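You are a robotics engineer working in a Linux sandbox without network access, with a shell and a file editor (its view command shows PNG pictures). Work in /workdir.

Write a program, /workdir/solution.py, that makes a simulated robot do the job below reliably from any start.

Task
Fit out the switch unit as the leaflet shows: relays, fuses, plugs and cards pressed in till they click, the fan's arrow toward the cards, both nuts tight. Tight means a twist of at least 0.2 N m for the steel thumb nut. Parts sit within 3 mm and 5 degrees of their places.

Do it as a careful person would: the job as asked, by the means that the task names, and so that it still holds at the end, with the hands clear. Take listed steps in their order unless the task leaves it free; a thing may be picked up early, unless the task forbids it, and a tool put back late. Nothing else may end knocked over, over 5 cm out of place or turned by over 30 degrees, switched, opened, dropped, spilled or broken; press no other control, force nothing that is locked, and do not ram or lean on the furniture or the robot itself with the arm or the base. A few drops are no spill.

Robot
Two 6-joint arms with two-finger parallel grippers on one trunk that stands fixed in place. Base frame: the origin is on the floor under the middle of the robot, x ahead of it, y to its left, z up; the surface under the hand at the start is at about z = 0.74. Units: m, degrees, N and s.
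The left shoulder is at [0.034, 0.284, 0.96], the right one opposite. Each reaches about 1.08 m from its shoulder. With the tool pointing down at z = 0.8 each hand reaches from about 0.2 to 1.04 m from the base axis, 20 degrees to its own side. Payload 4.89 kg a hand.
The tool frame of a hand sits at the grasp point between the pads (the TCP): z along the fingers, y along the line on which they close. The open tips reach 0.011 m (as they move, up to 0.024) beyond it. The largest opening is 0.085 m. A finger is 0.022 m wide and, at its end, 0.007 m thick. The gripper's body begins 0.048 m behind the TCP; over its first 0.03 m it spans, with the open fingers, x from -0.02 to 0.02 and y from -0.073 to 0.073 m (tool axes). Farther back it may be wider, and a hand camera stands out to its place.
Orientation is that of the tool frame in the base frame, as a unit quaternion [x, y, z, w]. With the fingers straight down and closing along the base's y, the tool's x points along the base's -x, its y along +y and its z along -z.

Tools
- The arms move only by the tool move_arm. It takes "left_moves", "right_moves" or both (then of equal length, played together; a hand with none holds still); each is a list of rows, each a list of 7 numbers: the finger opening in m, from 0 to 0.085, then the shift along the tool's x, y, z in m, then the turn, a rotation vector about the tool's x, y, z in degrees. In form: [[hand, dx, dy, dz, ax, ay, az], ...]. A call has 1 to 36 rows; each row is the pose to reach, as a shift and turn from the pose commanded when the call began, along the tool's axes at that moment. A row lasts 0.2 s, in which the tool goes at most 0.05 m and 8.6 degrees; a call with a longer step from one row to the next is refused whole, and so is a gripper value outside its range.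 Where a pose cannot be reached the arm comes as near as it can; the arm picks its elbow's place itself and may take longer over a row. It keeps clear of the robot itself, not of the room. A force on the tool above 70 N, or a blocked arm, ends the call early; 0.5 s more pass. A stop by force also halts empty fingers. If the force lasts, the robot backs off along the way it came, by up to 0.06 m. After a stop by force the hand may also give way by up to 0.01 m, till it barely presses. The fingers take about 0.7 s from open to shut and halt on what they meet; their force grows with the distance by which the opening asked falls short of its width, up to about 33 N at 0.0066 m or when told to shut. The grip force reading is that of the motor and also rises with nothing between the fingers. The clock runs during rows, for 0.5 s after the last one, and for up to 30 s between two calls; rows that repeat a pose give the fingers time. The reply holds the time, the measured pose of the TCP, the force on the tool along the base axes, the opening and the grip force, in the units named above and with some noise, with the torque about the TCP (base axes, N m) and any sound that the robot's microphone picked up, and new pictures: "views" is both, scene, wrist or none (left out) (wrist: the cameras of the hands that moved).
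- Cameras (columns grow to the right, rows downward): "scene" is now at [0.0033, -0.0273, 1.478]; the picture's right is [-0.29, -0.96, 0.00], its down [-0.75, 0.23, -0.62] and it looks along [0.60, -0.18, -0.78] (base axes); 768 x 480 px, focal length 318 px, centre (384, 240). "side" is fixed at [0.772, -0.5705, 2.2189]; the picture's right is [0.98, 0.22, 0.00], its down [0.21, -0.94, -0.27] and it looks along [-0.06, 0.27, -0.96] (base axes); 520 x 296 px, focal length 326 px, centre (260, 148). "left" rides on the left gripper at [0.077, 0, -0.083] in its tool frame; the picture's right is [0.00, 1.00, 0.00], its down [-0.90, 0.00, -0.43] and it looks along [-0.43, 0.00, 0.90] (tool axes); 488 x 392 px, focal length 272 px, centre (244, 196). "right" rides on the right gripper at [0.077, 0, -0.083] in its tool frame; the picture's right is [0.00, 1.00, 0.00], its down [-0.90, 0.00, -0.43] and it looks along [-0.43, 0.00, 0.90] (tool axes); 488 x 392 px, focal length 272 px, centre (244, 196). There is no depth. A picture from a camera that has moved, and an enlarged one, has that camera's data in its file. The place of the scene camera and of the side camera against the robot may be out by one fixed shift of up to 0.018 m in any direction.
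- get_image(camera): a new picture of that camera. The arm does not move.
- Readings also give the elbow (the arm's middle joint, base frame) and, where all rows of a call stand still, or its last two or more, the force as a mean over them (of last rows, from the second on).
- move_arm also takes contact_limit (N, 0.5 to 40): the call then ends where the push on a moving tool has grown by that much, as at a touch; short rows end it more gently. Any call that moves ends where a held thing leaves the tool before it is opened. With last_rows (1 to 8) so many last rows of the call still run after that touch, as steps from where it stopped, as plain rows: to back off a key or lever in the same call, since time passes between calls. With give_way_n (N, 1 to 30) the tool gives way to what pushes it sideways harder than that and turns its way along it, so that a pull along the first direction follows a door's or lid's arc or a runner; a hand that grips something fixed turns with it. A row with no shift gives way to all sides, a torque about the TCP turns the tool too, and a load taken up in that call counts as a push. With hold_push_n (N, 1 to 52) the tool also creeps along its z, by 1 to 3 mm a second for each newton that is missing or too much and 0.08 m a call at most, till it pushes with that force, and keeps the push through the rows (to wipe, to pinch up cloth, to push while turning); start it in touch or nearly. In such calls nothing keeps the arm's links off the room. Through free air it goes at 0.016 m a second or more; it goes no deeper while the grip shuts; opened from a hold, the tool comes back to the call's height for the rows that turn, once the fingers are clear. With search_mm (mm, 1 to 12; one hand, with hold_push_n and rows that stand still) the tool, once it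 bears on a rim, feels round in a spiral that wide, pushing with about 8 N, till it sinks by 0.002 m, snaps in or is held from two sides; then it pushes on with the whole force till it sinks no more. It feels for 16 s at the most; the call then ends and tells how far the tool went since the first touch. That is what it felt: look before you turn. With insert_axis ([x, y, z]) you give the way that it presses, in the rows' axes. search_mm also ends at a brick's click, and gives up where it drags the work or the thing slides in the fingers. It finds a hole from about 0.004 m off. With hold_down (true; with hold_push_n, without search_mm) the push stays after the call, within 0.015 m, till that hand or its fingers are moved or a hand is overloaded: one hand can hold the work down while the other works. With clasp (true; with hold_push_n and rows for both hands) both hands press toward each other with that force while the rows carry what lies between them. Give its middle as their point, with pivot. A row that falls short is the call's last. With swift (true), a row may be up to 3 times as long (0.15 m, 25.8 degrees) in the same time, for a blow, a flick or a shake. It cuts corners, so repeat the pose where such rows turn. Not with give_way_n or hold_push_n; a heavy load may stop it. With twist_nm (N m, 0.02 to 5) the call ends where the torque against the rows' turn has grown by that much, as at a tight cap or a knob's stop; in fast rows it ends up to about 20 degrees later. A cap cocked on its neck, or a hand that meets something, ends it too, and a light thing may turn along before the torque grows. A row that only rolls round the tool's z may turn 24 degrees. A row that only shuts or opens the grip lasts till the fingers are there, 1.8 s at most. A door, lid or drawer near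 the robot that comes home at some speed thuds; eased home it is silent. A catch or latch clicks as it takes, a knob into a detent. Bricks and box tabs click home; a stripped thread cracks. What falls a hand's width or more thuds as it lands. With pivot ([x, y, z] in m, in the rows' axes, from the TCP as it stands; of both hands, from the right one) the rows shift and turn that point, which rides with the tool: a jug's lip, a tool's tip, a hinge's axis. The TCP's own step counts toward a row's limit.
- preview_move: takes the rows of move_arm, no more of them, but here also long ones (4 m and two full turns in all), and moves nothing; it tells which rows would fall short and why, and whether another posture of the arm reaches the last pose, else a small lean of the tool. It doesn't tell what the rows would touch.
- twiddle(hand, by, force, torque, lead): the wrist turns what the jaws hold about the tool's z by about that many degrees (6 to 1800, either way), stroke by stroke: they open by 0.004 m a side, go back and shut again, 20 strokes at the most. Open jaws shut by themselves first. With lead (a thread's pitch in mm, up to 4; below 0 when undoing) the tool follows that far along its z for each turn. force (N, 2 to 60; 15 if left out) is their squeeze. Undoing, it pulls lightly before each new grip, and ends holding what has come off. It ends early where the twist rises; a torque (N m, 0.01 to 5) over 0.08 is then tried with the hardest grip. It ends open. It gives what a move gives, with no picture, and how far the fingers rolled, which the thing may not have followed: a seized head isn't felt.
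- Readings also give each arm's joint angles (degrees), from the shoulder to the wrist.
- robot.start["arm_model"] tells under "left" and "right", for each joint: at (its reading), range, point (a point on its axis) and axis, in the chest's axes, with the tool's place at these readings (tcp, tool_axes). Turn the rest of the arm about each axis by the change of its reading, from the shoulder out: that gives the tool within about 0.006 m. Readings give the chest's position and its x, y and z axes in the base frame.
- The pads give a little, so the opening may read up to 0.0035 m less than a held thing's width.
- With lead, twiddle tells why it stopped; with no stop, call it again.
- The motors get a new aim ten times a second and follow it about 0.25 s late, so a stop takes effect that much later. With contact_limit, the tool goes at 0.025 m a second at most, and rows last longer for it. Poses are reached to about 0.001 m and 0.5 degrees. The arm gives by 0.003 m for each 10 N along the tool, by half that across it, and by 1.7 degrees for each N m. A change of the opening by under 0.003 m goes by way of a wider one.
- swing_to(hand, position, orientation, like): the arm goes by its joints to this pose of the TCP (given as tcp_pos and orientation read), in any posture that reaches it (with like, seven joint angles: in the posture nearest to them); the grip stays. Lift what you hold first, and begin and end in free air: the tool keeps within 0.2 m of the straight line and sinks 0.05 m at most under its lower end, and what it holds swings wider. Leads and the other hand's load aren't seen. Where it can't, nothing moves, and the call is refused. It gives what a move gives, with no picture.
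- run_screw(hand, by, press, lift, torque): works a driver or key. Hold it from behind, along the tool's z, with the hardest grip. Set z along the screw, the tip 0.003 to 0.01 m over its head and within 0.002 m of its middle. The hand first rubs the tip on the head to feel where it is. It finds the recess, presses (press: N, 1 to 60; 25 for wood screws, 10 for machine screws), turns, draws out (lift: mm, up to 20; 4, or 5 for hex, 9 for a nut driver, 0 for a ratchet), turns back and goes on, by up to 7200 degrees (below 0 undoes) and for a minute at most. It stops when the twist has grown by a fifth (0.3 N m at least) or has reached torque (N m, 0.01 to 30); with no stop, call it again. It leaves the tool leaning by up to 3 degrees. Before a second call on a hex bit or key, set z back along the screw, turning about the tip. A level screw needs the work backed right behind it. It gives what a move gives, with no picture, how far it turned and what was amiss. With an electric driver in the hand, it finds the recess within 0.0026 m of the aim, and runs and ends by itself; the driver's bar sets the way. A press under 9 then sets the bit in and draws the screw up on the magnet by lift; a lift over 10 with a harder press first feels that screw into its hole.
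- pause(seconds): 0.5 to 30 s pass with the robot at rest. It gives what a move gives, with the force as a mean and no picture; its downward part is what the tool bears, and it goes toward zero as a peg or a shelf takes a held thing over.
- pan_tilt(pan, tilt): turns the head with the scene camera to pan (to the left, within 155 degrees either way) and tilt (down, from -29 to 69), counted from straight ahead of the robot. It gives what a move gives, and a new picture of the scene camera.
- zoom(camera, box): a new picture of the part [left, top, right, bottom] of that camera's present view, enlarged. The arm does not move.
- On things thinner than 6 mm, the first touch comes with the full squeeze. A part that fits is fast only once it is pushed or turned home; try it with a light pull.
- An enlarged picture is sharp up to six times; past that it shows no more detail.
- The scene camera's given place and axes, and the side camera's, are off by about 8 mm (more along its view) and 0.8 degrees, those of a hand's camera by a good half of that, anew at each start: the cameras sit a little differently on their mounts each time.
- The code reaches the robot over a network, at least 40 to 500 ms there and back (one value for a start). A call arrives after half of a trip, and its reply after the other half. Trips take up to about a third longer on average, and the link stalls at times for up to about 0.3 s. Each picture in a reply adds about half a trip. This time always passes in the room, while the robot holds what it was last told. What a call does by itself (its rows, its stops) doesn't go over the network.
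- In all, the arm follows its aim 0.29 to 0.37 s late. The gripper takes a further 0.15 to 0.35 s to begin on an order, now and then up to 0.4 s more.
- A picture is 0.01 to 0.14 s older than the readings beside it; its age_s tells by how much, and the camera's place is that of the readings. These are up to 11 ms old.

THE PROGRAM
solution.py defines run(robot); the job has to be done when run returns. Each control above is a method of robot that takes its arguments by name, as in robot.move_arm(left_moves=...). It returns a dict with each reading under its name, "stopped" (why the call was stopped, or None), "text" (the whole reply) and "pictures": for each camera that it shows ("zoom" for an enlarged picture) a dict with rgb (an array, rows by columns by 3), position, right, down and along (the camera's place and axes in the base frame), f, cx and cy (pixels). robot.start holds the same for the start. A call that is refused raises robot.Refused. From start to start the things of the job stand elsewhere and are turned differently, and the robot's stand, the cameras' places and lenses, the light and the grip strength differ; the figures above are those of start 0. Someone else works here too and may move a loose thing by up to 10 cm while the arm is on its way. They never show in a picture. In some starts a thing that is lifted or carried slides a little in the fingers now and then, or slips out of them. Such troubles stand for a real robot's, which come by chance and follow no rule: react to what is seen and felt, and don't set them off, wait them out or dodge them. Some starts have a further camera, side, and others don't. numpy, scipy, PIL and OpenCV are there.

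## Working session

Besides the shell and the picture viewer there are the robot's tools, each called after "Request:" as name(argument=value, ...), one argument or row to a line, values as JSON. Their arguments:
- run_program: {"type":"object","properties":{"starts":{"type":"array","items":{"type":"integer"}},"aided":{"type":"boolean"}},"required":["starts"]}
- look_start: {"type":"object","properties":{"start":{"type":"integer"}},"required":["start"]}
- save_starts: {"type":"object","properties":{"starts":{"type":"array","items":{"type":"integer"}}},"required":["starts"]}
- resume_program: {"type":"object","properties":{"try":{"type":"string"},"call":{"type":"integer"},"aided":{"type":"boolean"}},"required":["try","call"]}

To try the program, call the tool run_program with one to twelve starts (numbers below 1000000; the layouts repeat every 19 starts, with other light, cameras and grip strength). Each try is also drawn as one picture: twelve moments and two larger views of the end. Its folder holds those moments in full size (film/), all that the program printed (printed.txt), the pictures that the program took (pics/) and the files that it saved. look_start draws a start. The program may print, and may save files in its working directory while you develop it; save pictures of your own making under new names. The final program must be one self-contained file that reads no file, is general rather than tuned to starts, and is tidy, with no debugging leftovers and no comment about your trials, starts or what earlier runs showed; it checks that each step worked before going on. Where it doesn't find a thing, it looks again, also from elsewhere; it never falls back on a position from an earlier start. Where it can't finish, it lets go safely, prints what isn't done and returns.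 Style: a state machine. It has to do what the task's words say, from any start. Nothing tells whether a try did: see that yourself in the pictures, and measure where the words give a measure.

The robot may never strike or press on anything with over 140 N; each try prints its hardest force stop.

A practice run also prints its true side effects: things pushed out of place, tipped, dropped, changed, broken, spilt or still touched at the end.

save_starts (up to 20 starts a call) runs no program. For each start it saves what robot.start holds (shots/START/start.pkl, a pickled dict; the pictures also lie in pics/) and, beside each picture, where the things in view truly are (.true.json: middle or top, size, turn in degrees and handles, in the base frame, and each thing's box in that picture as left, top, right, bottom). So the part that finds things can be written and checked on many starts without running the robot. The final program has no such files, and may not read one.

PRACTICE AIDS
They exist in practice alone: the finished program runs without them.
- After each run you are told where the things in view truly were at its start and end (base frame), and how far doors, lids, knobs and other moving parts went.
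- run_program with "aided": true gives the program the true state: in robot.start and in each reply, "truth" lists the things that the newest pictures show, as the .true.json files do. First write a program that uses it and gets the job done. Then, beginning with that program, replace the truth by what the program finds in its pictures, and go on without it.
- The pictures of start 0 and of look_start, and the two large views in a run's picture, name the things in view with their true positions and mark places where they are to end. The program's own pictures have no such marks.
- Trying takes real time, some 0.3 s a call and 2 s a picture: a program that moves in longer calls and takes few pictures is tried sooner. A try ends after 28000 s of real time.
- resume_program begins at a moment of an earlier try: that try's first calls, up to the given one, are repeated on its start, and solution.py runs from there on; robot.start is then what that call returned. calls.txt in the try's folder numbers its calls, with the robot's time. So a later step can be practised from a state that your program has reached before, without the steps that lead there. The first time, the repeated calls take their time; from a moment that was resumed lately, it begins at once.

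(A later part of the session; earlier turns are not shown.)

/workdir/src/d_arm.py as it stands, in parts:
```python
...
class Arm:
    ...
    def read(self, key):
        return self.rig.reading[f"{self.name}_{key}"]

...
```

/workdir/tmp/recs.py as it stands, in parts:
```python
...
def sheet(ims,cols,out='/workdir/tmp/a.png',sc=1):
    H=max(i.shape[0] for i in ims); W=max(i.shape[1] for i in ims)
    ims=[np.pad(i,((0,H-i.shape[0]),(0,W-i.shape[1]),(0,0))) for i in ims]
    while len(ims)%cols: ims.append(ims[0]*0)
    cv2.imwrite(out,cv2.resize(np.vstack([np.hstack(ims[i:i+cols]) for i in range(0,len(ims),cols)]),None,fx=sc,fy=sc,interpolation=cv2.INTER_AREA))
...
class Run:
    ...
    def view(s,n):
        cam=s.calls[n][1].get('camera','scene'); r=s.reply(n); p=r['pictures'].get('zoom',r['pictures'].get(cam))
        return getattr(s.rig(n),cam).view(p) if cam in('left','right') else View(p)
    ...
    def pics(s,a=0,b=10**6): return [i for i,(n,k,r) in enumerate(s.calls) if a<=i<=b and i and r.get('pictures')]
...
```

```bash
cd /workdir && cat src/g_calibration.py; for d in runs/018_*; do echo $d; grep -i "calib" $d/log.txt | head -3 | cut -c1-250; done
```

```text
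# ---------------------------------------------------------------- finding the unit and calibrating the cameras

BENCH_LEVEL = 0.74


def spot_unit(rig):
    """The unit's rough pose, and a clear view of the head camera that agrees with it."""
    for arm in rig.arms:
        arm.move(Pilot.parking(arm), opening=WIDE, swift=True)
    for pan in (None, 0, -30, 30, -60, 60):
        reply = rig.call("get_image", camera="scene") if pan is None else rig.call("pan_tilt", pan=pan, tilt=48)
        view = View(reply["pictures"]["scene"])
        unit = find_board(view, BENCH_LEVEL + BOARD_HEIGHT)
        if unit is not None:
            seen, _ = fit_pose(UNIT, [view], unit, (15, 15, 15, 0.7, 0.7, 1), (0.008, 0.005, 0.003))
            view.pose = unit @ inverse(seen) @ view.pose
            return unit, view
    raise Setback("the switch unit is not in sight")


def locate_leaflet(world, view):
    """Slide the pattern of the leaflet's drawings over the head camera's view till it fits."""
    points = plan_grid(turn(X, 90), (-0.205, 0.21), (0.035, 0.3), 7 * MM).reshape(-1, 3)
    pattern = np.any([np.all((points[:, ::2] > lo) & (points[:, ::2] < hi), 1) for lo, hi in map(spans, DRAWINGS)], 0)
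    pattern = pattern - pattern.mean()
    darkness = -cv2.GaussianBlur(view.smooth.mean(2), (0, 0), 1)

    def agreement(T):
        seen = sample(darkness, view.project(apply(world.bench @ T @ LEAFLET_LEAN, points))[None])[0]
        return seen @ pattern / (seen.std() + 0.02)

    for scale, count in ((1, 9), (0.5, 2), (0.25, 2), (0.12, 2), (0.06, 2)):
        steps = np.array(list(itertools.product(range(-count, count + 1), range(-4, 5), range(-4, 5)))) * scale
        world.leaflet = max(world.leaflet @ pose(steps * (0.018, 0.012, 0)) @ turn(Z, steps[:, 2] * 4.0), key=agreement)


def balance(arm, view, world):
    """Set the camera's colour gains so that the bench in front of the unit has its own colour."""
    points = plan_grid(world.bench, (-0.4, 0.4), (-0.4, 0.1), 0.01).reshape(-1, 3)
    points = points[view.inside(view.project(points), 5)]
    points = points[view.unhidden(points, world.things())]
    if len(points) > 50:
        arm.gains = arm.gains * TABLE_COLOUR / np.median(sample(view.smooth, view.project(points)[None])[0], 0)


def fit_cameras(world, sights, reaches):
    """Fit the unit's pose and the errors of the cameras' mounts to the sights, each (arm, view)."""
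    arms = list(dict.fromkeys(arm for arm, _ in sights))
    slack = [0.01, 0.01, 0.003, 0.03] + [0.005, 0.005, 0.005, 0.01, 0.01, 0.01] * len(arms)

    def errors(x):
        return {arm: arm.camera_error @ nudge(x[4 + 6 * i:]) for i, arm in enumerate(arms)}

    def poses(x):
        mounts = errors(x)
        return world.unit @ nudge([*x[:3], 0, 0, x[3]]), [view.stated @ mounts[arm] for arm, view in sights]

    x, quality = fit(UNIT, [view for _, view in sights], poses, slack, reaches)
    world.unit, cameras = poses(x)
    for arm, error in errors(x).items():
        arm.camera_error = error
    for (_, view), camera in zip(sights, cameras):
        view.pose = camera
    return quality


def calibrate(pilot):
    """Look at the unit with each hand from several sides. Returns the views."""
    world, sights = pilot.world, []
    for arm in sorted(pilot.rig.arms, key=lambda arm: length(arm.base - world.unit[:3, 3])):
        for distance, roll, along in ((0.32, 0, 0.02), (0.2, 80, 0.1), (0.2, -10, 0.08), (0.24, -120, 0.1)):
            point = apply(world.unit, (-arm.side * along, -0.04, 0.025))
            pilot.look(point, distance, lambda _, tools, __: np.abs(arm.roll(tools) + arm.side * roll) / 10, [arm])
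            if not any(arm is seen for seen, _ in sights):
                balance(arm, arm.picture(), world)
            sights.append((arm, arm.picture()))
            if len(sights) == 1:
                guesses = [world.unit @ shift(x * MM, y * MM) for x in range(-48, 49, 12) for y in range(-60, 61, 15)]
                fits = [fit_pose(UNIT, [sights[0][1]], T, (10, 10, 0.01, 0.01, 0.01, 2), (0.012, 0.005)) for T in guesses]
                world.unit = max(fits, key=lambda result: result[1])[0]
        quality = fit_cameras(world, sights, (0.012, 0.006, 0.003, 0.0015, 0.001))
    if quality < 0.3:
        raise Setback("the unit doesn't look as it should")
    return [view for _, view in sights]
runs/018_start58
runs/018_start62
runs/018_start65
runs/018_start67
runs/018_start68
runs/018_start69
runs/018_start70
runs/018_start71
runs/018_start74
runs/018_start75
```

```bash
cd /workdir && grep -h "\] unit " runs/01[0-8]_*/log.txt | awk '{print $5}' | tr -d ']' | sort -n | tr '\n' ' '; echo; for d in runs/018_*; do echo $d $(grep -h "\] unit " $d/log.txt | cut -c1-80) press=$(grep -c "PRESS" $d/log.txt) $(grep END $d/log.txt); done; cat tmp/recs.py | head -60
```

```text
-151.1 -151.0 -151.0 -150.9 -150.9 -150.9 -150.9 -150.7 768.9 769.4 769.5 769.6 769.6 769.7 769.7 769.8 769.8 769.8 769.8 769.9 769.9 769.9 769.9 770.0 770.0 770.0 770.0 770.1 770.1 770.1 770.1 770.1 770.1 770.1 770.2 770.2 770.2 770.2 770.3 770.3 770.3 770.5 770.5 770.6 770.6 770.6 770.6 770.7 770.8 770.9 771.0 771.1 
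runs/018_start58 [57] unit [704.9 249.1 770.2] -89.96 missing [] press=0 [867] END t=1692.3 cpu=124 mem=442
runs/018_start62 [59] unit [654.5 49.0 769.9] -90.06 missing [] press=0 [735] END t=1664.8 cpu=106 mem=437
runs/018_start65 [59] unit [704.9 -50.8 770.1] -90.00 missing [] press=0 [717] END t=1506.0 cpu=110 mem=435
runs/018_start67 [64] unit [705.0 -1.1 770.1] -90.00 missing [] press=0 [730] END t=1514.0 cpu=112 mem=451
runs/018_start68 [57] unit [654.7 -1.1 770.2] -90.04 missing [] press=0 [959] END t=1945.8 cpu=181 mem=444
runs/018_start69 [62] unit [705.0 -0.9 768.9] -89.97 missing [] press=9 [472] END t=768.2 cpu=94 mem=372
runs/018_start70 [55] unit [705.0 -1.0 770.1] -90.03 missing [] press=0 [824] END t=1975.3 cpu=125 mem=435
runs/018_start71 [61] unit [705.0 -50.4 770.6] -89.98 missing [] press=3 [761] END t=1665.9 cpu=109 mem=443
runs/018_start74 [59] unit [755.3 -0.9 770.0] -89.98 missing [] press=3 [779] END t=1680.9 cpu=115 mem=434
runs/018_start75 [55] unit [ 655.2 -151.0 770.3] -89.98 missing [] press=0 [728] END t=1476.8 cpu=109 mem=428
import pickle,glob,sys,os
for _f in sorted(glob.glob('/workdir/src/[a-z]_*.py')): exec(open(_f).read())
class _R:
    def __init__(s,start): s.start=start
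def load(run):
    d=f'/workdir/runs/{run}'
    if not os.path.isdir(d): d=glob.glob(d+'*')[0]
    L=pickle.load(open(d+'/rec.pkl','rb'))
    for n,k,r in L:
        for p in r.get('pictures',{}).values(): p['rgb']=cv2.imdecode(p['rgb'],1)
    return L
def view_of(L,i,E=None,cal=None):
    rig=Rig(_R(L[0][2]))
    for n,k,r in L[:i+1]:
        if 'left_tcp_pos' in r: rig.reading=r
    n,k,r=L[i]; cam=k.get('camera','scene'); p=r['pictures'].get('zoom',r['pictures'].get(cam))
    if cam in('left','right'):
        a=getattr(rig,cam)
        if E is not None: a.camera_error=E
        if cal is not None: a.camera_error,a.gains=cal[cam]
        return a.view(p)
    return View(p)
def draw(view,shape,T,things=(),im=None):
    im=view.rgb[:,:,::-1].copy() if im is None else im; e=Edges(view,shape,T,0.001,things)
    if len(e.index):
        m,w=e.pull(np.zeros(len(e.index)),0.0003)
        for p,ww in zip(e.start,w): cv2.circle(im,tuple(np.round(p*16).astype(int)),12,(0,255,0) if ww>0.5 else (255,0,255),-1,cv2.LINE_AA,4)
    return im
def sheet(ims,cols,out='/workdir/tmp/a.png',sc=1):
    H=max(i.shape[0] for i in ims); W=max(i.shape[1] for i in ims)
    ims=[np.pad(i,((0,H-i.shape[0]),(0,W-i.shape[1]),(0,0))) for i in ims]
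    while len(ims)%cols: ims.append(ims[0]*0)
    cv2.imwrite(out,cv2.resize(np.vstack([np.hstack(ims[i:i+cols]) for i in range(0,len(ims),cols)]),None,fx=sc,fy=sc,interpolation=cv2.INTER_AREA))
class Replay:
    Refused=type('Refused',(Exception,),{})
    def __init__(s,L): s.L=L; s.start=L[0][2]; s.i=0
    def __getattr__(s,name):
        def f(**k):
            s.i+=1; n,kk,r=s.L[s.i]; assert n==name,(s.i,n,name); return r
        return f
def survey_of(run):
    L=load(run); C=pickle.load(open(glob.glob(f'/workdir/runs/{run}/cal.pkl')[0],'rb'))
    idx=[i for i,(n,k,r) in enumerate(L) if n=='get_image' and k['camera']!='scene']
    idx=[i for i in idx if L[i+1 if i+1<len(L) else i-1][0]!='get_image']
    return L,C,[view_of(L,i,cal=C['cal']) for i in idx]
def truth_of(L):
    T={}
    for n,k,r in L:
        tr=r.get('truth') or []
        if isinstance(tr,dict): tr=[t for v in tr.values() for t in (v['things'] if isinstance(v,dict) else v)]
        for t in tr: T[(t['name'],tuple(np.round(t['centre'],2)))]=t
    return list(T.values())
def outline(im,view,shape,T,col,f=lambda u:u):
    for c in shape.corners:
        if apply(inverse(view.pose)@T,c)[:,2].min()<0.02: continue
        u=f(view.project(apply(T,c)))
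        for i in range(8):
            for b in (1,2,4):
                if not i&b: cv2.line(im,tuple((u[i]*16).astype(int)),tuple((u[i|b]*16).astype(int)),col,1,cv2.LINE_AA,4)
def crop(view,point,field,things=(),n=200):
```

```bash
cd /workdir && export OMP_NUM_THREADS=1 OPENBLAS_NUM_THREADS=1; sed -n '60,140p' tmp/recs.py | cut -c1-200; python3 - <<'E'
exec(open('tmp/recs.py').read())
R=Run('018_start69')
for n in (322,323):
    c=R.calls[n]; print(c[0],{k:(v if not isinstance(v,list) else len(v)) for k,v in c[1].items()}); print(c[2]['text'][:900].split('truth')[0]); print()
E
```

```text
def crop(view,point,field,things=(),n=200):
    u=view.project(point); h=field/2*view.f/apply(inverse(view.pose),point)[2]; k=n/2/h
    im=cv2.warpAffine(view.rgb[:,:,::-1],np.array([[k,0,n/2-k*u[0]],[0,k,n/2-k*u[1]]]),(n,n),flags=cv2.INTER_CUBIC)
    for shape,T in things:
        if length(apply(T,shape.middle)-point)<field*0.7: outline(im,view,shape,T,(255,0,255),lambda p:(p-u)*k+n/2)
    return im

def world_of(L,C):
    head=[view_of(L,i) for i,(n,k,r) in enumerate(L[:6]) if n=='get_image' and k['camera']=='scene'][0]
    U=find_board(head,0.7702); U2,q=fit_pose(UNIT,[head],U,(15,15,15,0.7,0.7,1),(0.008,0.005,0.003))
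    head.pose=C['unit']@inverse(U2)@head.pose; W=World(C['unit']); locate_leaflet(W,head); return W
def error_of(kind,T,truth):
    c=apply(T,kind.shape.middle); t=min(truth,key=lambda t:length(c-t['centre'])); e=(c-t['centre'])*1000
    if length(e)>25: return None
    tilt=angle_of(T[2,2]); dy=wrap((heading(T)-t['yaw'])*(2 if kind is FILTER else len(kind.twins[:2])))/len(kind.twins[:2])
    return t['name'],e,tilt-t['tilt'],dy if t['tilt']<5 else 0,t['tilt']
def log(*a): pass

# ---- new format
class Run:
    def __init__(s,run):
        d=f'/workdir/runs/{run}'; s.calls=[]; s.logs=[]
        with open(d+'/rec.pks','rb') as f:
            while True:
                try: e=pickle.load(f)
                except (EOFError,pickle.UnpicklingError): break
                (s.logs if e[0]=='log' else s.calls).append(e)
        s.start=s.reply(0)
    def reply(s,n):
        r=dict(s.calls[n][2]); r['pictures']={c:{**p,'rgb':cv2.imdecode(p['rgb'],1)} for c,p in r.get('pictures',{}).items()}; return r
    def state(s,n): return [e[2] for e in s.logs if e[2]['n']<=n][-1]
    def rig(s,n):
        rig=Rig(_R(s.start))
        for _,k,r in s.calls[:n+1]:
            if 'left_tcp_pos' in r: rig.reading=r
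        st=[e[2] for e in s.logs if e[2]['n']<=max(n,30)][-1]
        for a in rig.arms: a.camera_error,a.gains=st['cal'][a.name]
        return rig
    def view(s,n):
        cam=s.calls[n][1].get('camera','scene'); r=s.reply(n); p=r['pictures'].get('zoom',r['pictures'].get(cam))
        return getattr(s.rig(n),cam).view(p) if cam in('left','right') else View(p)
    def world(s,n,st=None):
        st=st or s.state(n); W=World(st['unit']); W.leaflet=st['leaflet']
        for p,T,pl in zip(W.pieces,st['poses'],st['placed']):
            p.pose=T; p.merit=0.5; p.place=next((q for q in LEAFLET_STEPS if q.name==pl),None)
        return W
    def truth(s,n):
        return [r['truth'] for _,k,r in s.calls[:n+1] if r.get('truth')][-1]
    def pics(s,a=0,b=10**6): return [i for i,(n,k,r) in enumerate(s.calls) if a<=i<=b and i and r.get('pictures')]
    def show(s,n,held=None,kind=None):
        v=s.view(n); im=v.rgb[:,:,::-1].copy(); W=s.world(n)
        for shape,T in W.things()[2:]: outline(im,v,shape,T,(255,0,255))
        cv2.putText(im,str(n),(4,16),0,0.6,(0,0,255),2); return im
World.piece_of=lambda self,kind: next(piece for piece in self.pieces if piece.kind is kind)
move_arm {'right_moves': 8, 'contact_limit': 3}
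time_s: 578.3
left_tcp_pos: [0.3621, 0.6205, 1.1207]
left_orientation: [-0.467, 0.884, 0.001, -0.002]
left_force: [-1.0, 0.1, 0.0]
left_wrist_torque: [0.0, -0.04, -0.02]
left_grip_width: 0.085
left_grasp_force: 0.1
left_joint angles: [-55.1, -21.3, 0.0, 110.3, 88.9, 90.2, 0.6]
left_elbow: [-0.0223, 0.29, 1.3556]
right_tcp_pos: [0.6512, -0.022, 0.8308]
right_orientation: [0.003, 1.0, 0.0, 0.0]
right_force: [1.2, 0.2, 0.5]
right_wrist_torque: [0.02, 0.0, 0.04]
right_grip_width: 0.0002
right_grasp_force: 10.5
right_joint angles: [23.1, 39.7, 0.0, 83.4, 123.1, 90.0, 23.4]
right_elbow: [0.3095, -0.3102, 1.2851]
right joints allow a turn about the tool's z of: [150.0, -190.0]
chest position: [0.0001, 0.0001, 0.9601]
chest axes: [[1.0, 0.0, 0.0], [0.0, 1.0, 0.0], [0.0, 0.0, 1.0]]
head pan, tilt: [-8.5, 51.5]
stopped in row 8 (right hand): the force on the tool changed by as much as was asked; t

move_arm {'right_moves': 17, 'contact_limit': 34}
time_s: 582.3
left_tcp_pos: [0.3621, 0.6205, 1.1207]
left_orientation: [-0.467, 0.884, 0.001, -0.002]
left_force: [0.9, 0.2, 0.1]
left_wrist_torque: [0.02, 0.02, 0.03]
left_grip_width: 0.085
left_grasp_force: 0.1
left_joint angles: [-55.1, -21.3, 0.0, 110.3, 88.9, 90.2, 0.6]
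left_elbow: [-0.0223, 0.29, 1.3556]
right_tcp_pos: [0.6514, -0.022, 0.8306]
right_orientation: [0.003, 1.0, 0.003, 0.001]
right_force: [-0.6, -0.4, 3.9]
right_wrist_torque: [0.04, 0.0, 0.01]
right_grip_width: 0.0002
right_grasp_force: 11.3
right_joint angles: [23.0, 39.7, 0.0, 83.6, 123.5, 89.8, 23.3]
right_elbow: [0.3095, -0.3102, 1.2851]
right joints allow a turn about the tool's z of: [150.0, -190.0]
chest position: [0.0001, 0.0001, 0.9601]
chest axes: [[1.0, 0.0, 0.0], [0.0, 1.0, 0.0], [0.0, 0.0, 1.0]]
head pan, tilt: [-8.5, 51.5]
stopped in row 17 (right hand): the force on the tool changed by as much as was ask
```

```bash
cd /workdir && for d in runs/018_*; do echo "== $d"; grep "SETBACK\|left the tool\|thud" $d/log.txt | grep -v "no grip reaches" | cut -c1-170;  grep "twiddle" $d/log.txt | grep '!' | cut -c1-120; done
```

```text
== runs/018_start58
[280] SETBACK the yellow fuse doesn't sit in its place
[327] SETBACK the yellow fuse won't go in
[379]   ! move_arm stopped in row 23 (left hand): the held thing left the tool; the commanded pose is now the measured one
[379] SETBACK the blue fuse has slipped out
[448] SETBACK the short plug can't be made out in the hand
[465] SETBACK the short plug can't be made out in the hand
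[484] SETBACK the short plug can't be made out in the hand
[792]   ! move_arm heard: thud; stopped in row 14 (left hand): the held thing left the tool; the commanded pose is now the measured one
[792] SETBACK the nut has slipped out
[775]   ! twiddle the twist at the wrist rose to the torque asked for
[833]   ! twiddle the twist at the wrist rose to the torque asked for
== runs/018_start62
[652]   ! twiddle the twist at the wrist rose to the torque asked for
[663]   ! twiddle the twist at the wrist rose to the torque asked for
[704]   ! twiddle the twist at the wrist rose to the torque asked for
== runs/018_start65
[639]   ! twiddle the twist at the wrist rose to the torque asked for
[681]   ! twiddle the twist at the wrist rose to the torque asked for
== runs/018_start67
[168] SETBACK the fingers have missed the orange fuse
[381]   ! move_arm heard: thud; stopped in row 12 (left hand): the held thing left the tool; the commanded pose is now the measured one
[381] SETBACK the medium plug has slipped out
[619] SETBACK the nut has slipped out
[620]   ! move_arm stopped in row 1 (left hand): the held thing left the tool; the commanded pose is now the measured one
[657]   ! twiddle the twist at the wrist rose to the torque asked for
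[704]   ! twiddle the twist at the wrist rose to the torque asked for
== runs/018_start68
[394]   ! move_arm heard: thud; stopped in row 11 (left hand): the held thing left the tool; the commanded pose is now the measured one
[394] SETBACK the medium plug has slipped out
[885] SETBACK the nut is nowhere to be seen
[686]   ! twiddle the twist at the wrist rose to the torque asked for
[931]   ! twiddle the twist at the wrist rose to the torque asked for
== runs/018_start69
[351] SETBACK the red fuse doesn't sit in its place
== runs/018_start70
[405] SETBACK the fingers have missed the medium plug
[428]   ! move_arm heard: thud; stopped in row 29 (left hand): the held thing left the tool; the commanded pose is now the measured one
[428] SETBACK the medium plug has slipped out
[688]   ! move_arm stopped in row 8 (left hand): the held thing left the tool; the commanded pose is now the measured one
[688] SETBACK the nut has slipped out
[741]   ! twiddle the twist at the wrist rose to the torque asked for
[793]   ! twiddle the twist at the wrist rose to the torque asked for
== runs/018_start71
[686]   ! twiddle the twist at the wrist rose to the torque asked for
[725]   ! twiddle the twist at the wrist rose to the torque asked for
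== runs/018_start74
[205] SETBACK the fingers have missed the orange fuse
[206]   ! move_arm stopped in row 3 (left hand): the held thing left the tool; the commanded pose is now the measured one
[218] SETBACK the orange fuse is not where it was
[713]   ! twiddle the twist at the wrist rose to the torque asked for
[751]   ! twiddle the twist at the wrist rose to the torque asked for
== runs/018_start75
[660]   ! twiddle the twist at the wrist rose to the torque asked for
[700]   ! twiddle the twist at the wrist rose to the torque asked for
```

```bash
cd /workdir && awk -F'[][]' '$2>=255 && $2<=345' runs/018_start58/log.txt | grep -v "found\|shown" | cut -c1-170; echo; awk -F'[][]' '$2>=432 && $2<=510' runs/018_start58/log.txt | grep -v "found\|shown" | cut -c1-170
```

```text
[257]   lined up [-0.5 0.1 17.9][0.2 0.3 0.2] F[-0.4, 0.4, 0.6] w 28.9 t=430.9
[258]   lowered [-0.3 -0.6 10.2][0.2 0.4 0.1] F[-0.6, 0.2, 1.3] w 28.9 t=432.6
[259]   pushed [ 0.1 -0.1 10.1][0.2 0.4 0.1] F[-1.1, 1.1, 2.3] w 28.9 t=434.7
[260]   searched [ 3.2 2.9 -1.4][0.2 0.7 0.1] F[0.0, -0.2, 1.7] w 28.9 t=441.8
[262]   pressed [ 3.9 4.5 -3.8][ 0.6 1.6 -0.0] F[0.7, -0.6, 23.5] w 28.9 t=445.4
[263]   relaxed [ 5.2 4.2 -3.6][0.5 1.1 0.0] F[0.7, 1.0, 10.9] w 28.9 t=446.5
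[266]   measure q0.69 [ 0.3 0.2 -0.2][ 0.1 -0.1 0.0] now E[-0.1 0.4 4.0] tilt 0/7 yaw -90/90
[270]   lined up [-0.2 0.5 16.7][-0.1 -0.0 -0.4] F[-0.3, 0.1, 0.4] w 28.9 t=454.1
[271]   lowered [0.3 0.5 8.8][-0.0 -0.1 -0.4] F[1.1, -0.4, 1.0] w 28.9 t=455.9
[272]   pressed [1.5 1.5 5.6][ 0.3 -0.0 -0.4] F[0.1, -0.3, 2.8] w 28.9 t=459.5
[273]   relaxed [ 0.5 -0.4 5.5][ 0.0 -0.1 -0.3] F[0.4, 0.3, 0.3] w 28.9 t=460.7
[278]   standing n2 [-0.1 1.1 3.1] a1.3 q0.22 E[ 0.9 -3.1 -2.1] tilt 0/118 yaw -90/-90
[280]   standing n3 [-0.8 1.4 -1.3] a4.8 q0.21 E[ 0.9 -3.1 -2.1] tilt 0/118 yaw -90/-90
[280] SETBACK the yellow fuse doesn't sit in its place
[280] RECOVER fuse F3 yellow fuse t=467.5 cpu=63 mem=351
[287] INSPECT fuse F3 yellow fuse t=474.8 cpu=64 mem=351
[291]   seen yellow fuse p0.68 q0.36 off 20 at [ 40.2 -59.4 52.2] E[-1.7 -9.9 -1.1] tilt 71/1 yaw 60/-90
[291]   plan yellow fuse 11.0 left lean 27 w 29+16 skew 0 
[293]   hover q0.23 p0.54 d[ 0.6 -1.4 -0.0]
[297]   gripped w 28.1 F[-0.1, 0.2, 0.0] held-plan [-0.0 0.0 0.0]
[299]   measure q0.49 [-0.3 0.0 -0.1][ 0.0 0.6 -0.0] now E[-9.6 0.3 8.9] tilt 64/117 yaw 90/-90
[301]   measure SLID (same q0.58) q0.44 [-6.8 -0.0 14.1][ 0.0 6.5 -0.0] now E?
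[305]   lined up [-0.4 -0.1 17.1][0.0 0.1 0.4] F[0.9, 0.2, 1.2] w 28.1 t=502.3
[306]   lowered [-0.7 0.8 -2.5][0.0 0.1 0.4] F[-0.8, -1.8, -0.4] w 28.1 t=504.5
[307]   pressed [ -0.4  0.0 -12.1][0.0 0.1 0.4] F[0.2, 0.5, 0.4] w 28.1 t=506.8
[308]   relaxed [ -0.4  0.0 -12.0][0.0 0.1 0.4] F[-0.1, -0.2, 1.0] w 28.1 t=508.0
[311]   measure q0.49 [-0.1 -0.0 -0.1][ 0.0 -0.3 -0.0] now E?
[313]   lined up [-0.0 -0.2 17.2][0.1 0.1 0.2] F[0.2, -0.2, 0.0] w 28.1 t=513.2
[314]   lowered [-0.3 -0.9 -1.7][ 0.1 -0.0 0.1] F[0.5, 0.5, -1.3] w 28.1 t=515.4
[315]   pressed [ 0.5 -0.6 -11.5][ 0.1 -0.0 0.1] F[0.3, -0.4, 0.5] w 28.1 t=518.0
[316]   relaxed [ 0.5 -0.6 -11.4][ 0.1 -0.0 0.1] F[0.9, 0.9, 1.1] w 28.1 t=519.1
[319]   measure SLID (same q0.48) q0.50 [-19.5  0.0 21.4][-0.1 -0.9 0.1] now E?
[323]   lined up [ 0.3 0.2 17.6][ 0.1 -0.4 -0.0] F[-1.2, -0.5, 0.4] w 28.1 t=526.7
[324]   lowered [-0.6 -0.4 -1.7][ 0.1 -0.4 -0.0] F[-0.2, 0.0, -0.6] w 28.1 t=528.9
[325]   pressed [ 0.4  0.3 -12.6][ 0.1 -0.4 -0.0] F[0.6, -0.8, 0.3] w 28.1 t=531.5
[326]   relaxed [ 0.4  0.2 -12.6][ 0.1 -0.4 -0.0] F[-0.4, 0.3, 0.5] w 28.1 t=532.6
[327] SETBACK the yellow fuse won't go in
[327] RECOVER fuse F3 yellow fuse t=534.0 cpu=67 mem=351
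[330]   ! move_arm left hand out of reach, approached as far as the arm can: row 8 (row 8: the arm would meet the robot's body; short by 0.006 m and 0.0 degrees)
[332] INSPECT fuse F3 yellow fuse t=546.2 cpu=68 mem=351
[336]   seen yellow card p0.03 q0.03 off 0 at [ 288.6 -406.5  9.8] E?
[336] SEARCH fuse F3 yellow fuse t=549.8 cpu=68 mem=351
[340] INSPECT fuse F3 yellow fuse t=552.9 cpu=68 mem=351
[344]   seen yellow fuse p0.83 q0.59 off 0 at [ 264.4 -383.5  4.2] E[ 0.1 0.4 -0.2] tilt 88/88 yaw 150/-30
[344]   plan yellow fuse 6.6 left lean 43 w 29+16 skew 0 

[436]   standing n2 [-0.3 0.2 0.5] a0.7 q0.57 E[-0.1 -0.3 0.0] tilt 0/0 yaw -90/90
[436] INSPECT plug X2 short plug t=698.5 cpu=81 mem=351
[440]   seen short plug p0.65 q0.45 off 0 at [-259.9 168.3  11.3] E[0.0 0.1 0.3] tilt 0/0 yaw 153/153
[440]   plan short plug 0.7 left lean 0 w 23+16 skew 0 
[442]   hover q0.30 p0.63 d[-0.1 -0.3 -0.0]
[446]   gripped w 22.8 F[-0.3, 0.5, 0.5] held-plan [-0.8 0.0 0.8]
[448]   measure q0.12 [-0.5 -0.0 -0.1][ 0.0 -1.1 -0.0] now E[-0.1 0.0 0.8] tilt 1/0 yaw 153/153
[448] SETBACK the short plug can't be made out in the hand
[448] RECOVER plug X2 short plug t=715.6 cpu=84 mem=351
[453] INSPECT plug X2 short plug t=729.2 cpu=85 mem=351
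[457]   seen short plug p0.60 q0.47 off 0 at [ 50.3 -280.0  11.3] E[ 0.0 -0.4 0.3] tilt 0/0 yaw -90/90
[457]   plan short plug 0.8 left lean 0 w 23+16 skew 0 
[459]   hover q0.35 p0.75 d[-0.2 -0.0 -0.0]
[463]   gripped w 23.0 F[1.1, 0.8, 0.4] held-plan [-0.2 0.0 -0.8]
[465]   measure q0.15 [-0.4 -0.0 -0.0][ 0.0 -1.7 -0.0] now E[-0.2 -0.1 0.0] tilt 2/0 yaw -90/90
[465] SETBACK the short plug can't be made out in the hand
[465] RECOVER plug X2 short plug t=744.2 cpu=87 mem=351
[470] INSPECT plug X2 short plug t=755.7 cpu=88 mem=351
[474]   seen short plug p0.68 q0.47 off 0 at [ 110.7 -339.7  11.3] E[-0.6 0.1 0.3] tilt 0/0 yaw 150/150
[474]   plan short plug 0.7 left lean 0 w 23+16 skew 0 
[476]   hover q0.39 p0.72 d[ 0.1 -0.1 -0.0]
[480]   gripped w 22.8 F[0.1, -0.7, -0.4] held-plan [ 0.5 0.0 -0.8]
[482]   measure q0.18 [-0.5 0.0 -0.1][-0.0 -1.6 -0.0] now E[-0.2 0.1 0.3] tilt 2/0 yaw 150/151
[484]   measure q0.15 [0.1 0.0 0.0][ 0.0 -0.7 -0.0] now E[ 0.2 0.2 -0.2] tilt 1/2 yaw 90/90
[484] SETBACK the short plug can't be made out in the hand
[484] RECOVER plug X2 short plug t=775.4 cpu=90 mem=351
[489] INSPECT plug X2 short plug t=787.2 cpu=91 mem=351
[493]   seen short plug p0.67 q0.43 off 0 at [ 107.4 -339.1  11.3] E[-0.1 0.4 0.3] tilt 0/0 yaw 60/60
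[493]   plan short plug 0.8 left lean 0 w 23+16 skew 0 
[495]   hover q0.47 p0.82 d[-0.3 -0.1 -0.0]
[499]   gripped w 22.8 F[0.0, -0.1, -0.1] held-plan [0.6 0.0 0.1]
[501]   measure q0.28 [-0.1 -0.1 -0.0][ 0.0 -1.5 -0.0] now E[0.0 0.3 0.1] tilt 2/0 yaw 60/60
[503]   measure q0.17 [ 0.6 -0.1 0.2][-0.0 0.6 0.0] now E[ 0.2 -0.2 0.5] tilt 1/1 yaw -90/-89
[507]   lined up [ 0.1 -0.2 14.4][ 0.0 -0.2 -0.2] F[0.2, 0.5, -0.6] w 22.8 t=815.5
[508]   lowered [-0.5 0.2 5.2][ 0.0 -0.2 -0.2] F[0.8, -0.4, -2.9] w 22.8 t=817.3
[509]   ! move_arm heard: snap
[509]   pressed [-0.4 0.3 0.1][ 0.2 0.0 -0.2] F[-3.3, 3.4, 21.7] w 22.8 t=821.0
[510]   relaxed [-0.4 0.3 0.1][ 0.4 -0.2 -0.2] F[4.0, 0.3, 6.8] w 22.8 t=822.2
```

```bash
cd /workdir && export OMP_NUM_THREADS=1 OPENBLAS_NUM_THREADS=1; awk -F'[][]' '$2>=232 && $2<=257' runs/018_start58/log.txt | grep -v "found\|shown" | cut -c1-170; cat tmp/w5.py; python3 - <<'E'
exec(open('tmp/recs.py').read())
R=Run('018_start58')
print(R.pics(235,300), R.pics(440,505))
ns=R.pics(248,281)+[448,465,484,503]
sheet([R.view(n).rgb[:,:,::-1].copy() for n in ns],4,sc=0.7); print(ns)
E
```

```text
[233]   gripped w 33.3 F[-0.1, -0.4, -0.5] held-plan [ 0.0 0.0 -3.4]
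[235]   measure q0.59 [-0.5 -0.2 -0.1][ 0.2 0.5 -0.4] now E[-0.4 -0.2 0.2] tilt 88/89 yaw -100/71
[239] INSPECT fuse F3 yellow fuse t=405.5 cpu=61 mem=351
[243]   seen yellow fuse p0.84 q0.65 off 0 at [  9.5 -220.2  4.2] E[-0.3 -0.5 -0.2] tilt 88/88 yaw -90/90
[243]   plan yellow fuse 6.6 left lean 43 w 29+16 skew 0 
[245]   hover q0.54 p0.57 d[0.3 0.0 0.0]
[249]   gripped w 28.9 F[0.3, 0.3, 1.2] held-plan [ 0.7 0.0 -0.7]
[251]   measure SLID (same q0.31) q0.58 [-0.3 0.0 3.0][ 0.1 6.5 -0.1] now E[0.9 0.5 3.4] tilt 81/89 yaw -90/107
[253]   measure q0.69 [ 0.2 0.0 -0.1][ 0.1 0.2 -0.1] now E[0.6 0.1 3.5] tilt 0/8 yaw -90/90
[257]   lined up [-0.5 0.1 17.9][0.2 0.3 0.2] F[-0.4, 0.4, 0.6] w 28.9 t=430.9
exec(open('/workdir/tmp/recs.py').read())
def inhand(R,n):
    st=[e[2] for e in R.logs if e[1]=='measure' and e[2]['n']==n][0]
    v=R.view(n); W=R.world(0,st); k=W.pieces[st['piece']].kind
    im=draw(v,k.shape,v.tool@st['held'],W.things()); cv2.putText(im,str(n),(4,16),0,0.6,(0,0,255),2); return im
if __name__=='__main__':
  ims=[]
  for a in sys.argv[1:]:
    run,ns=a.split(':'); R=Run(run)
    for n in map(int,ns.split(',')):
        try: ims.append(inhand(R,n))
        except IndexError: ims.append(R.show(n))
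  sheet(ims,3)
[235, 241, 243, 245, 251, 253, 266, 276, 278, 280, 283, 285, 287, 289, 291, 293, 299] [440, 442, 448, 455, 457, 459, 465, 472, 474, 476, 482, 484, 491, 493, 495, 501, 503]
[251, 253, 266, 276, 278, 280, 448, 465, 484, 503]
```

View /workdir/tmp/a.png

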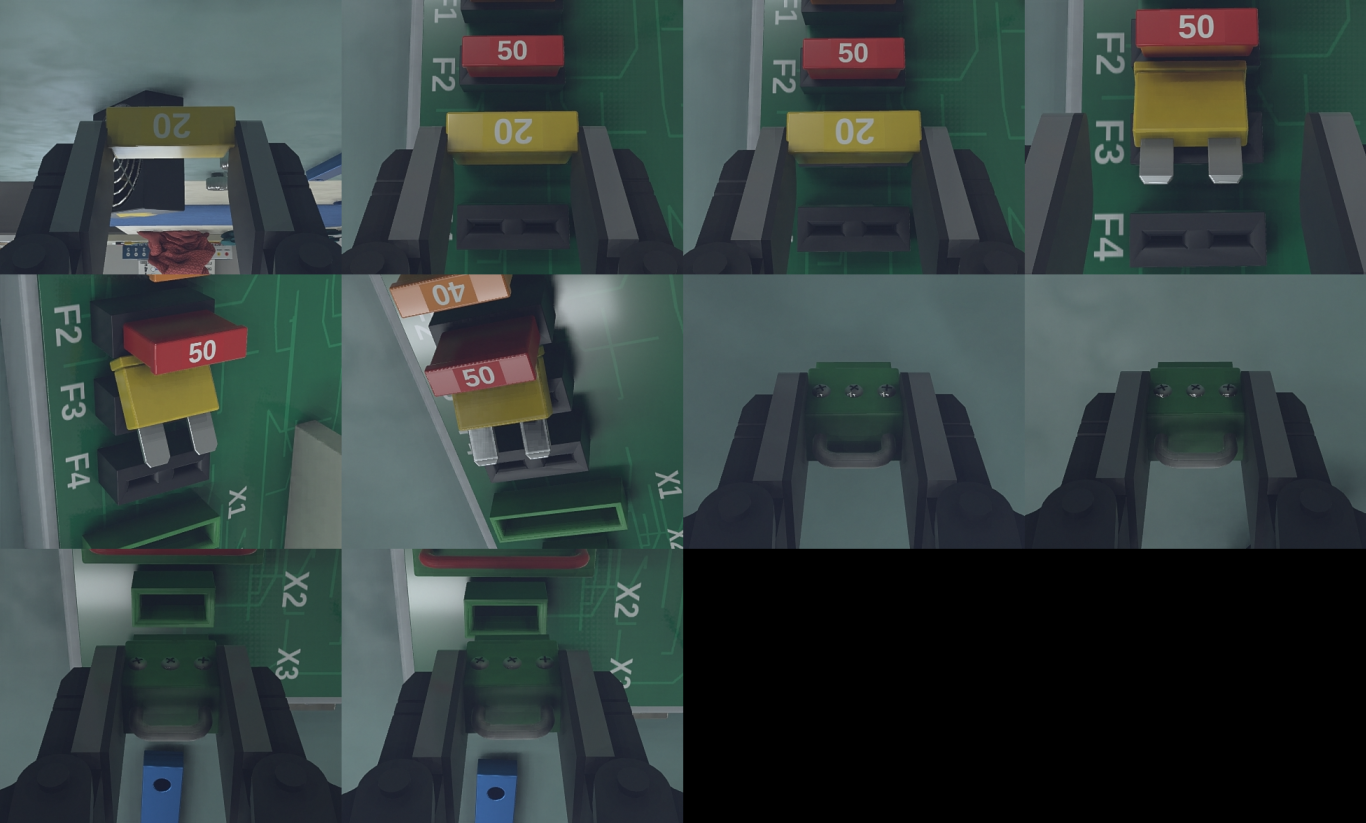

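```bash
cd /workdir && cat src/c_vision.py; sed -n '/^def held_pose/,$p' src/h_finder.py
```

```text
# ---------------------------------------------------------------- pictures

# Per colour: its hue, the half width of that, and the least saturation.
HUES = {"red": (357, 11, 0.15), "orange": (23, 11, 0.22), "yellow": (49, 12, 0.28), "green": (115, 27, 0.14),
        "board": (150, 19, 0.24), "blue": (215, 17, 0.26), "purple": (268, 24, 0.2)}
TABLE_COLOUR = np.array([0.432, 0.51, 0.485])
STRIDE = 3


def likeness(hsv, colour):
    """How much each pixel (hue in degrees, saturation and value in 0..1) looks like the colour."""
    hue, saturation, value = hsv[..., 0], hsv[..., 1], hsv[..., 2]
    chroma = value * saturation
    if colour in HUES:
        middle, half, least = HUES[colour]
        return (ramp(np.abs(wrap(hue - middle)), half + 4, half - 3) * ramp(saturation, least, least + 0.12)
                * ramp(chroma, *((0.025, 0.06) if colour == "green" else (0.04, 0.09))))
    if colour == "vivid":
        return ramp(saturation, 0.24, 0.36) * ramp(chroma, 0.05, 0.09)
    if colour == "dark":
        return ramp(value, 0.3, 0.22)
    if colour == "black":
        not_bench = np.maximum(ramp(np.abs(hue - 155), 15, 40), ramp(chroma, 0.05, 0.02))
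        return ramp(value, 0.6, 0.42) * ramp(chroma, 0.13, 0.08) * not_bench
    neutral = ramp(saturation * np.cos(np.radians(hue - 161)), 0.115, 0.06) * ramp(saturation, 0.22, 0.13)
    if colour == "white":
        return ramp(value, 0.36, 0.52) * neutral
    beige = ramp(saturation, 0.085, 0.125) * ramp(value, 0.42, 0.55) * ramp(np.abs(hue - 55), 28, 16)
    return ramp(value, 0.14, 0.24) * neutral * (1 - beige)


class View:
    """A picture, and its camera's pose corrected by `error` (true pose in the frame of the stated one)."""

    def __init__(self, picture, error=np.eye(4), gains=1.0):
        self.rgb = np.asarray(picture["rgb"])
        axes = np.stack([picture["right"], picture["down"], picture["along"]], 1)
        self.stated = pose(picture["position"], Rotation.from_matrix(axes).as_matrix())
        self.pose = self.stated @ error
        self.f, self.centre = picture["f"], np.array([picture["cx"], picture["cy"]]) - 0.5
        self.size = np.array(self.rgb.shape[1::-1])
        self.smooth = cv2.GaussianBlur((self.rgb / 255 * gains).astype(np.float32), (0, 0), 0.7)
        self.hidden_by = []
        self._masks, self._layers = {}, {}

    def mask(self, colour):
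        if colour not in self._masks:
            self._masks = dict(list(self._masks.items())[-3:])
            self._masks[colour] = (255 * likeness(cv2.cvtColor(self.smooth, cv2.COLOR_RGB2HSV), colour)).astype(np.uint8)
        return self._masks[colour] / np.float32(255)

    def edge_field(self, blur):
        """Per pixel: a vector up to 1 long, at twice the angle of the edges within `blur` pixels of it."""
        root = np.sqrt(self.smooth + 0.01)
        across, down = (cv2.Sobel(root, cv2.CV_32F, *order, scale=1 / 8) for order in ((1, 0), (0, 1)))
        tensor = np.stack([down ** 2 - across ** 2, -2 * across * down, down ** 2 + across ** 2], -1).sum(2)
        tensor = cv2.GaussianBlur(tensor, (0, 0), blur)
        return tensor[..., :2] / (tensor[..., 2:] + 3e-4 / blur)

    def alignment(self, field, points, tangents):
        """From -1 to 1: how well an edge field runs along the tangents at rows of points, all in the camera's frame."""
        pixels = self.pixels(points)
        x, y = np.moveaxis(tangents[..., :2] * points[..., 2:] - points[..., :2] * tangents[..., 2:], -1, 0)
        cosine, sine = np.moveaxis(sample(field, pixels), -1, 0)
        return (cosine * (x * x - y * y) + sine * 2 * x * y) / (x * x + y * y + 1e-12) * self.inside(pixels)

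    def pixels(self, local):
        return self.centre + self.f * local[..., :2] / np.maximum(local[..., 2:], 1e-3)

    def project(self, points):
        return self.pixels(apply(inverse(self.pose), points))

    def rays(self, pixels):
        flat = (np.asarray(pixels) - self.centre) / self.f
        return np.concatenate([flat, np.ones_like(flat[..., :1])], -1) @ self.pose[:3, :3].T

    def on_level(self, pixels, height):
        rays = self.rays(pixels)
        return self.pose[:3, 3] + rays * (height - self.pose[2, 3]) / rays[..., 2:]

    def inside(self, pixels, margin=0):
        return np.all((pixels >= margin) & (pixels <= self.size - 1 - margin), -1)

    def unhidden(self, points, things=()):
        """Which points have a free line of sight past the things, each (shape, pose)."""
        eye = self.pose[:3, 3]
        return first_hits(eye, points - eye, [*self.hidden_by, *things], 0.3 * MM)[0] > 0.99

    def coarse(self):
        """The middles of the picture's cells of STRIDE x STRIDE pixels."""
        return np.stack(np.meshgrid(*(np.arange(STRIDE // 2, n, STRIDE) for n in self.size)), -1)

    def render(self, things):
        """The depth and the colour that the things give each cell."""
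        depths, colours = np.full(self.coarse.shape[:2], 9.0, np.float32), np.full(self.coarse.shape[:2], "none", "U8")
        for shape, T in [*self.hidden_by, *things]:
            key = shape, T.tobytes(), self.pose.tobytes()
            if key not in self._layers:
                depth, colour = first_hits(self.pose[:3, 3], self.rays(self.coarse).reshape(-1, 3), [(shape, T)])
                cells = np.flatnonzero(np.isfinite(depth))
                self._layers[key] = cells, depth[cells], colour[cells]
            cells, depth, colour = self._layers[key]
            nearer = depth < depths.flat[cells]
            depths.flat[cells[nearer]], colours.flat[cells[nearer]] = depth[nearer], colour[nearer]
        return depths, colours


def first_hits(eye, rays, things, grow=0.0):
    """Per ray from the eye: the multiple of it at which one of the things is met, and the colour there."""
    depths, colours = np.full(len(rays), np.inf), np.full(len(rays), "none", "U8")
    directions = unit_vector(rays)
    for shape, T in things:
        way = apply(T, shape.middle) - eye
        near = np.flatnonzero(way @ way - (directions @ way) ** 2 < (shape.radius + grow) ** 2)
        if len(near):
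            depth, box, _ = shape.cast(apply(inverse(T), eye), rays[near] @ T[:3, :3], grow)
            nearer = depth < depths[near]
            depths[near[nearer]], colours[near[nearer]] = depth[nearer], shape.colours[box[nearer]]
    return depths, colours


def sample(image, pixels):
    pixels = pixels.astype(np.float32)
    return cv2.remap(image, pixels[..., 0], pixels[..., 1], cv2.INTER_LINEAR, borderMode=cv2.BORDER_REPLICATE)


class Edges:
    """The edges of a shape that a view should show, and the best matches within `reach` (m) of each."""

    def __init__(self, view, shape, T, reach, things=()):
        self.view = view
        points, tangents = shape.edges
        world = apply(T, points)
        pixels = view.project(world)
        along = view.project(apply(T, points + tangents * MM)) - pixels
        depth = apply(inverse(view.pose), world)[:, 2]
        keep = view.inside(pixels, 3) & (depth > 0.02) & (np.linalg.norm(along, axis=1) * depth / view.f > 0.25 * MM)
        eye = apply(inverse(T), view.pose[:3, 3])
        keep[keep] = shape.cast(eye, points[keep] - eye, -0.15 * MM)[0] > 0.997
        keep[keep] = view.unhidden(world[keep], things)
        index = np.flatnonzero(keep)
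        along = unit_vector(along[index])
        normals = along[:, ::-1] * (1, -1)
        hits = [shape.cast(eye, view.rays(pixels[index] + normals * side) @ T[:3, :3]) for side in (-1.5, 1.5)]
        before, after = (shape.colours[box] for _, box, _ in hits)
        with np.errstate(invalid="ignore"):
            crease = (hits[0][2] != hits[1][2]) | (np.abs(hits[0][0] - hits[1][0]) > 0.004)
        keep = ((before != after) | crease) & ~(np.isin(before, ("none", "dull")) & np.isin(after, ("none", "dull")))
        self.index = index[keep]
        self.points, self.normals = points[self.index], normals[keep]
        self.pixel_size = depth[self.index] / view.f
        self.start = pixels[self.index]
        self.outline = (before != after)[keep]
        if len(self.index):
            self._match(along[keep], before[keep], after[keep], reach)

    def _match(self, along, before, after, reach):
        span = int(np.clip(reach / np.median(self.pixel_size), 3, 60)) + 3
        offsets = np.arange(-span, span + 1.0)
        line = self.start[:, None] + offsets[:, None] * self.normals[:, None]
        profile = sum(sample(self.view.smooth, line + along[:, None] * k) for k in (-1.5, 0, 1.5)) / 3
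        root = np.sqrt(profile + 0.01)
        slope = np.linalg.norm(root[:, 2:] - root[:, :-2], axis=2)
        left, middle, right = slope[:, 1:-3], slope[:, 2:-2], slope[:, 3:-1]
        score = np.where((middle > left) & (middle >= right), middle / (middle + 0.06), 0)
        score *= self.view.inside(line[:, 3:-3], 1)
        hsv = cv2.cvtColor(profile, cv2.COLOR_RGB2HSV)
        for colour in set(before) | set(after):
            if colour in HUES or colour in ("black", "white", "grey"):
                like = likeness(hsv, colour)
                for mine, other, here, there in ((before, after, like[:, 1:-5], like[:, 5:-1]),
                                                 (after, before, like[:, 5:-1], like[:, 1:-5])):
                    rows = mine == colour
                    score[rows] *= 1 - (0.5 if colour == "grey" else 0.9) * (1 - here[rows])
                    rows &= other != colour
                    score[rows] *= 1 - (0.6 if colour in HUES else 0.3) * there[rows]
        best = np.argsort(-score, axis=1)[:, :4]
        peak = offsets[3:-3] + 0.5 * (left - right) / np.minimum(left - 2 * middle + right, -1e-6)
        self.offsets = np.take_along_axis(peak, best, 1)
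        self.scores = np.take_along_axis(score, best, 1) * np.where(self.outline, 1, 0.6)[:, None]

    def moved(self, to_camera):
        """How far (pixels) each edge point lies from where it was sought, along its normal."""
        return ((self.view.pixels(apply(to_camera, self.points)) - self.start) * self.normals).sum(1)

    def pull(self, moved, spread):
        """Per edge point: the way to its match (pixels) and how much that counts (0..1)."""
        miss = self.offsets - moved[:, None]
        width = np.maximum(spread / self.pixel_size, 0.7)[:, None]
        weight = self.scores * np.exp(-0.5 * (miss / width) ** 2) + 1e-12
        total = weight.sum(1)
        return (weight * miss).sum(1) / total, total / (total + 0.12)

    def support(self):
        """The edge points that lie on edges in the view against those that don't; level edges count most."""
        found = self.pull(np.zeros(len(self.index)), 0.3 * MM)[1] if len(self.index) else np.zeros(0)
        return 0.1 * (found - 0.15).sum() + (found - 0.3) @ np.abs(self.normals[:, 1])


def fit(shape, views, place, slack, reaches, things=()):
    """Fit numbers x, starting from zero and known to within `slack`, so the shape's edges meet the views'.

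    place(x) gives the shape's pose and the camera's pose for each view. Returns x and the share of
    the outline that was matched.
    """
    slack = np.asarray(slack, float)
    x, quality = np.zeros(len(slack)), 0.0

    def relative(values):
        T, cameras = place(values)
        return [inverse(camera) @ T for camera in cameras]

    for reach in reaches:
        found = [Edges(view, shape, view.pose @ C, reach, things) for view, C in zip(views, relative(x))]
        used = [i for i, edges in enumerate(found) if len(edges.index)]
        if not used:
            break
        for spread in reach * np.array([0.6, 0.45, 0.3, 0.2, 0.15]):
            now, varied = relative(x), [relative(x + step) for step in np.diag(slack * 0.01)]
            information, push, matched = np.eye(len(x)), -x / slack, []
            for i in used:
                edges = found[i]
                moved = edges.moved(now[i])
                miss, weight = edges.pull(moved, spread)
                matched.append(weight[edges.outline])
                slopes = np.stack([edges.moved(other[i]) - moved for other in varied], 1) / 0.01
                weight = weight / (0.3 + (max(spread, 0.3 * MM) / edges.pixel_size) ** 2) * min(1, 60 / len(weight))
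                information += slopes.T @ (slopes * weight[:, None])
                push += slopes.T @ (weight * miss)
            x = x + np.linalg.solve(information, push) * slack
            matched = np.concatenate(matched)
            quality = matched.sum() / (len(matched) + 10)
    return x, quality


def fit_pose(shape, views, T, slack, reaches, things=(), frame=np.eye(4)):
    """Refine a pose by shifts and turns about the shape's middle, along the axes of `frame`."""
    pivot = pose(apply(T, shape.middle), frame[:3, :3])
    rest = inverse(pivot) @ T
    slack = np.concatenate([np.multiply(slack[:3], MM), np.radians(slack[3:])])
    x, quality = fit(shape, views, lambda v: (pivot @ nudge(v) @ rest, [view.pose for view in views]), slack, reaches, things)
    return pivot @ nudge(x) @ rest, quality


def plan_grid(frame, x_range, y_range, step):
    """Points on the plane z = 0 of a frame, as rows along its x."""
    x, y = np.meshgrid(np.arange(*x_range, step), np.arange(*y_range, step))
    return apply(frame, np.stack([x, y, 0 * x], -1))


def find_board(view, height):
    """The unit's rough pose, from the green rectangle of its board; None if there is none."""
    grid = plan_grid(shift(z=height), (0.2, 1.3), (-0.9, 0.9), 2 * MM)
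    pixels = view.project(grid)
    green = ((sample(view.mask("board"), pixels) > 0.5) & view.inside(pixels)).astype(np.uint8)
    count, labels, stats, _ = cv2.connectedComponentsWithStats(cv2.morphologyEx(green, cv2.MORPH_OPEN, np.ones((3, 3))))
    if count < 2:
        return None
    board = grid[labels == 1 + stats[1:, cv2.CC_STAT_AREA].argmax()]
    (x, y), sides, angle = cv2.minAreaRect(board[:, :2].astype(np.float32))
    if not (0.32 < max(sides) < 0.39 and 0.15 < min(sides) < 0.22):
        return None
    rough = shift(x, y, height) @ turn(Z, angle + (90 if sides[0] < sides[1] else 0))
    fits = [fit_pose(UNIT, [view], rough @ turn(Z, flip), (10, 10, 1, 0.01, 0.01, 3), (0.015, 0.008)) for flip in (0, 180)]
    return max(fits, key=lambda result: result[1])[0]
def held_pose(kind, view, world, held, width, trust):
    """A held part's pose in the tool frame, and the share of its edges that were found.

    It can only have slid or turned in the plane of the pads, and most likely slides down. `trust`
    (0 to 1) is how firmly it is taken to be where `held` has it.
    """
    shape, things, sight = kind.shape, world.things(), Sight(view, world)
    pads, expected = view.tool @ shift(z=tip_reach(width) - 0.008), view.tool @ held
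    down = unit_vector(-pads[2, :3] * (1, 0, 1))
    edges = Edges(view, shape, expected, MM, things)
    if len(edges.index) < 5:
        return held, 0.0
    same = fit_pose(shape, [view], expected, (0.7, 0.3, 0.4, 0.3, 1.2, 0.3), (2.5 * MM, 1.2 * MM), things, view.tool)
    slid = [fit_pose(shape, [view], pads @ slide @ inverse(pads) @ expected, (1, 0.3, 1, 0.3, 2, 0.3), (1.5 * MM, MM),
                     things, view.tool) for slide in likely_slides(kind, sight, edges, pads, expected, down)]
    area = sight.weigh(kind, expected[None])[1, 0] + 30

    def belief(result):
        T = result[0]
        slide = inverse(pads) @ T @ inverse(expected) @ pads
        unlikely = 0.04 + 30 * length(np.cross(slide[:3, 3], down)) + 0.012 * gap_between(slide, np.eye(4))[1]
        return (Edges(view, shape, T, MM, things).support() / (0.1 + np.abs(edges.normals[:, 1])).sum()
                + 0.1 * sight.weigh(kind, T[None])[0, 0] / area - trust * unlikely * (result is not same))

    T, quality = max([same, *slid], key=belief)
    log("held", same, T, quality)
    return inverse(view.tool) @ T, quality
```

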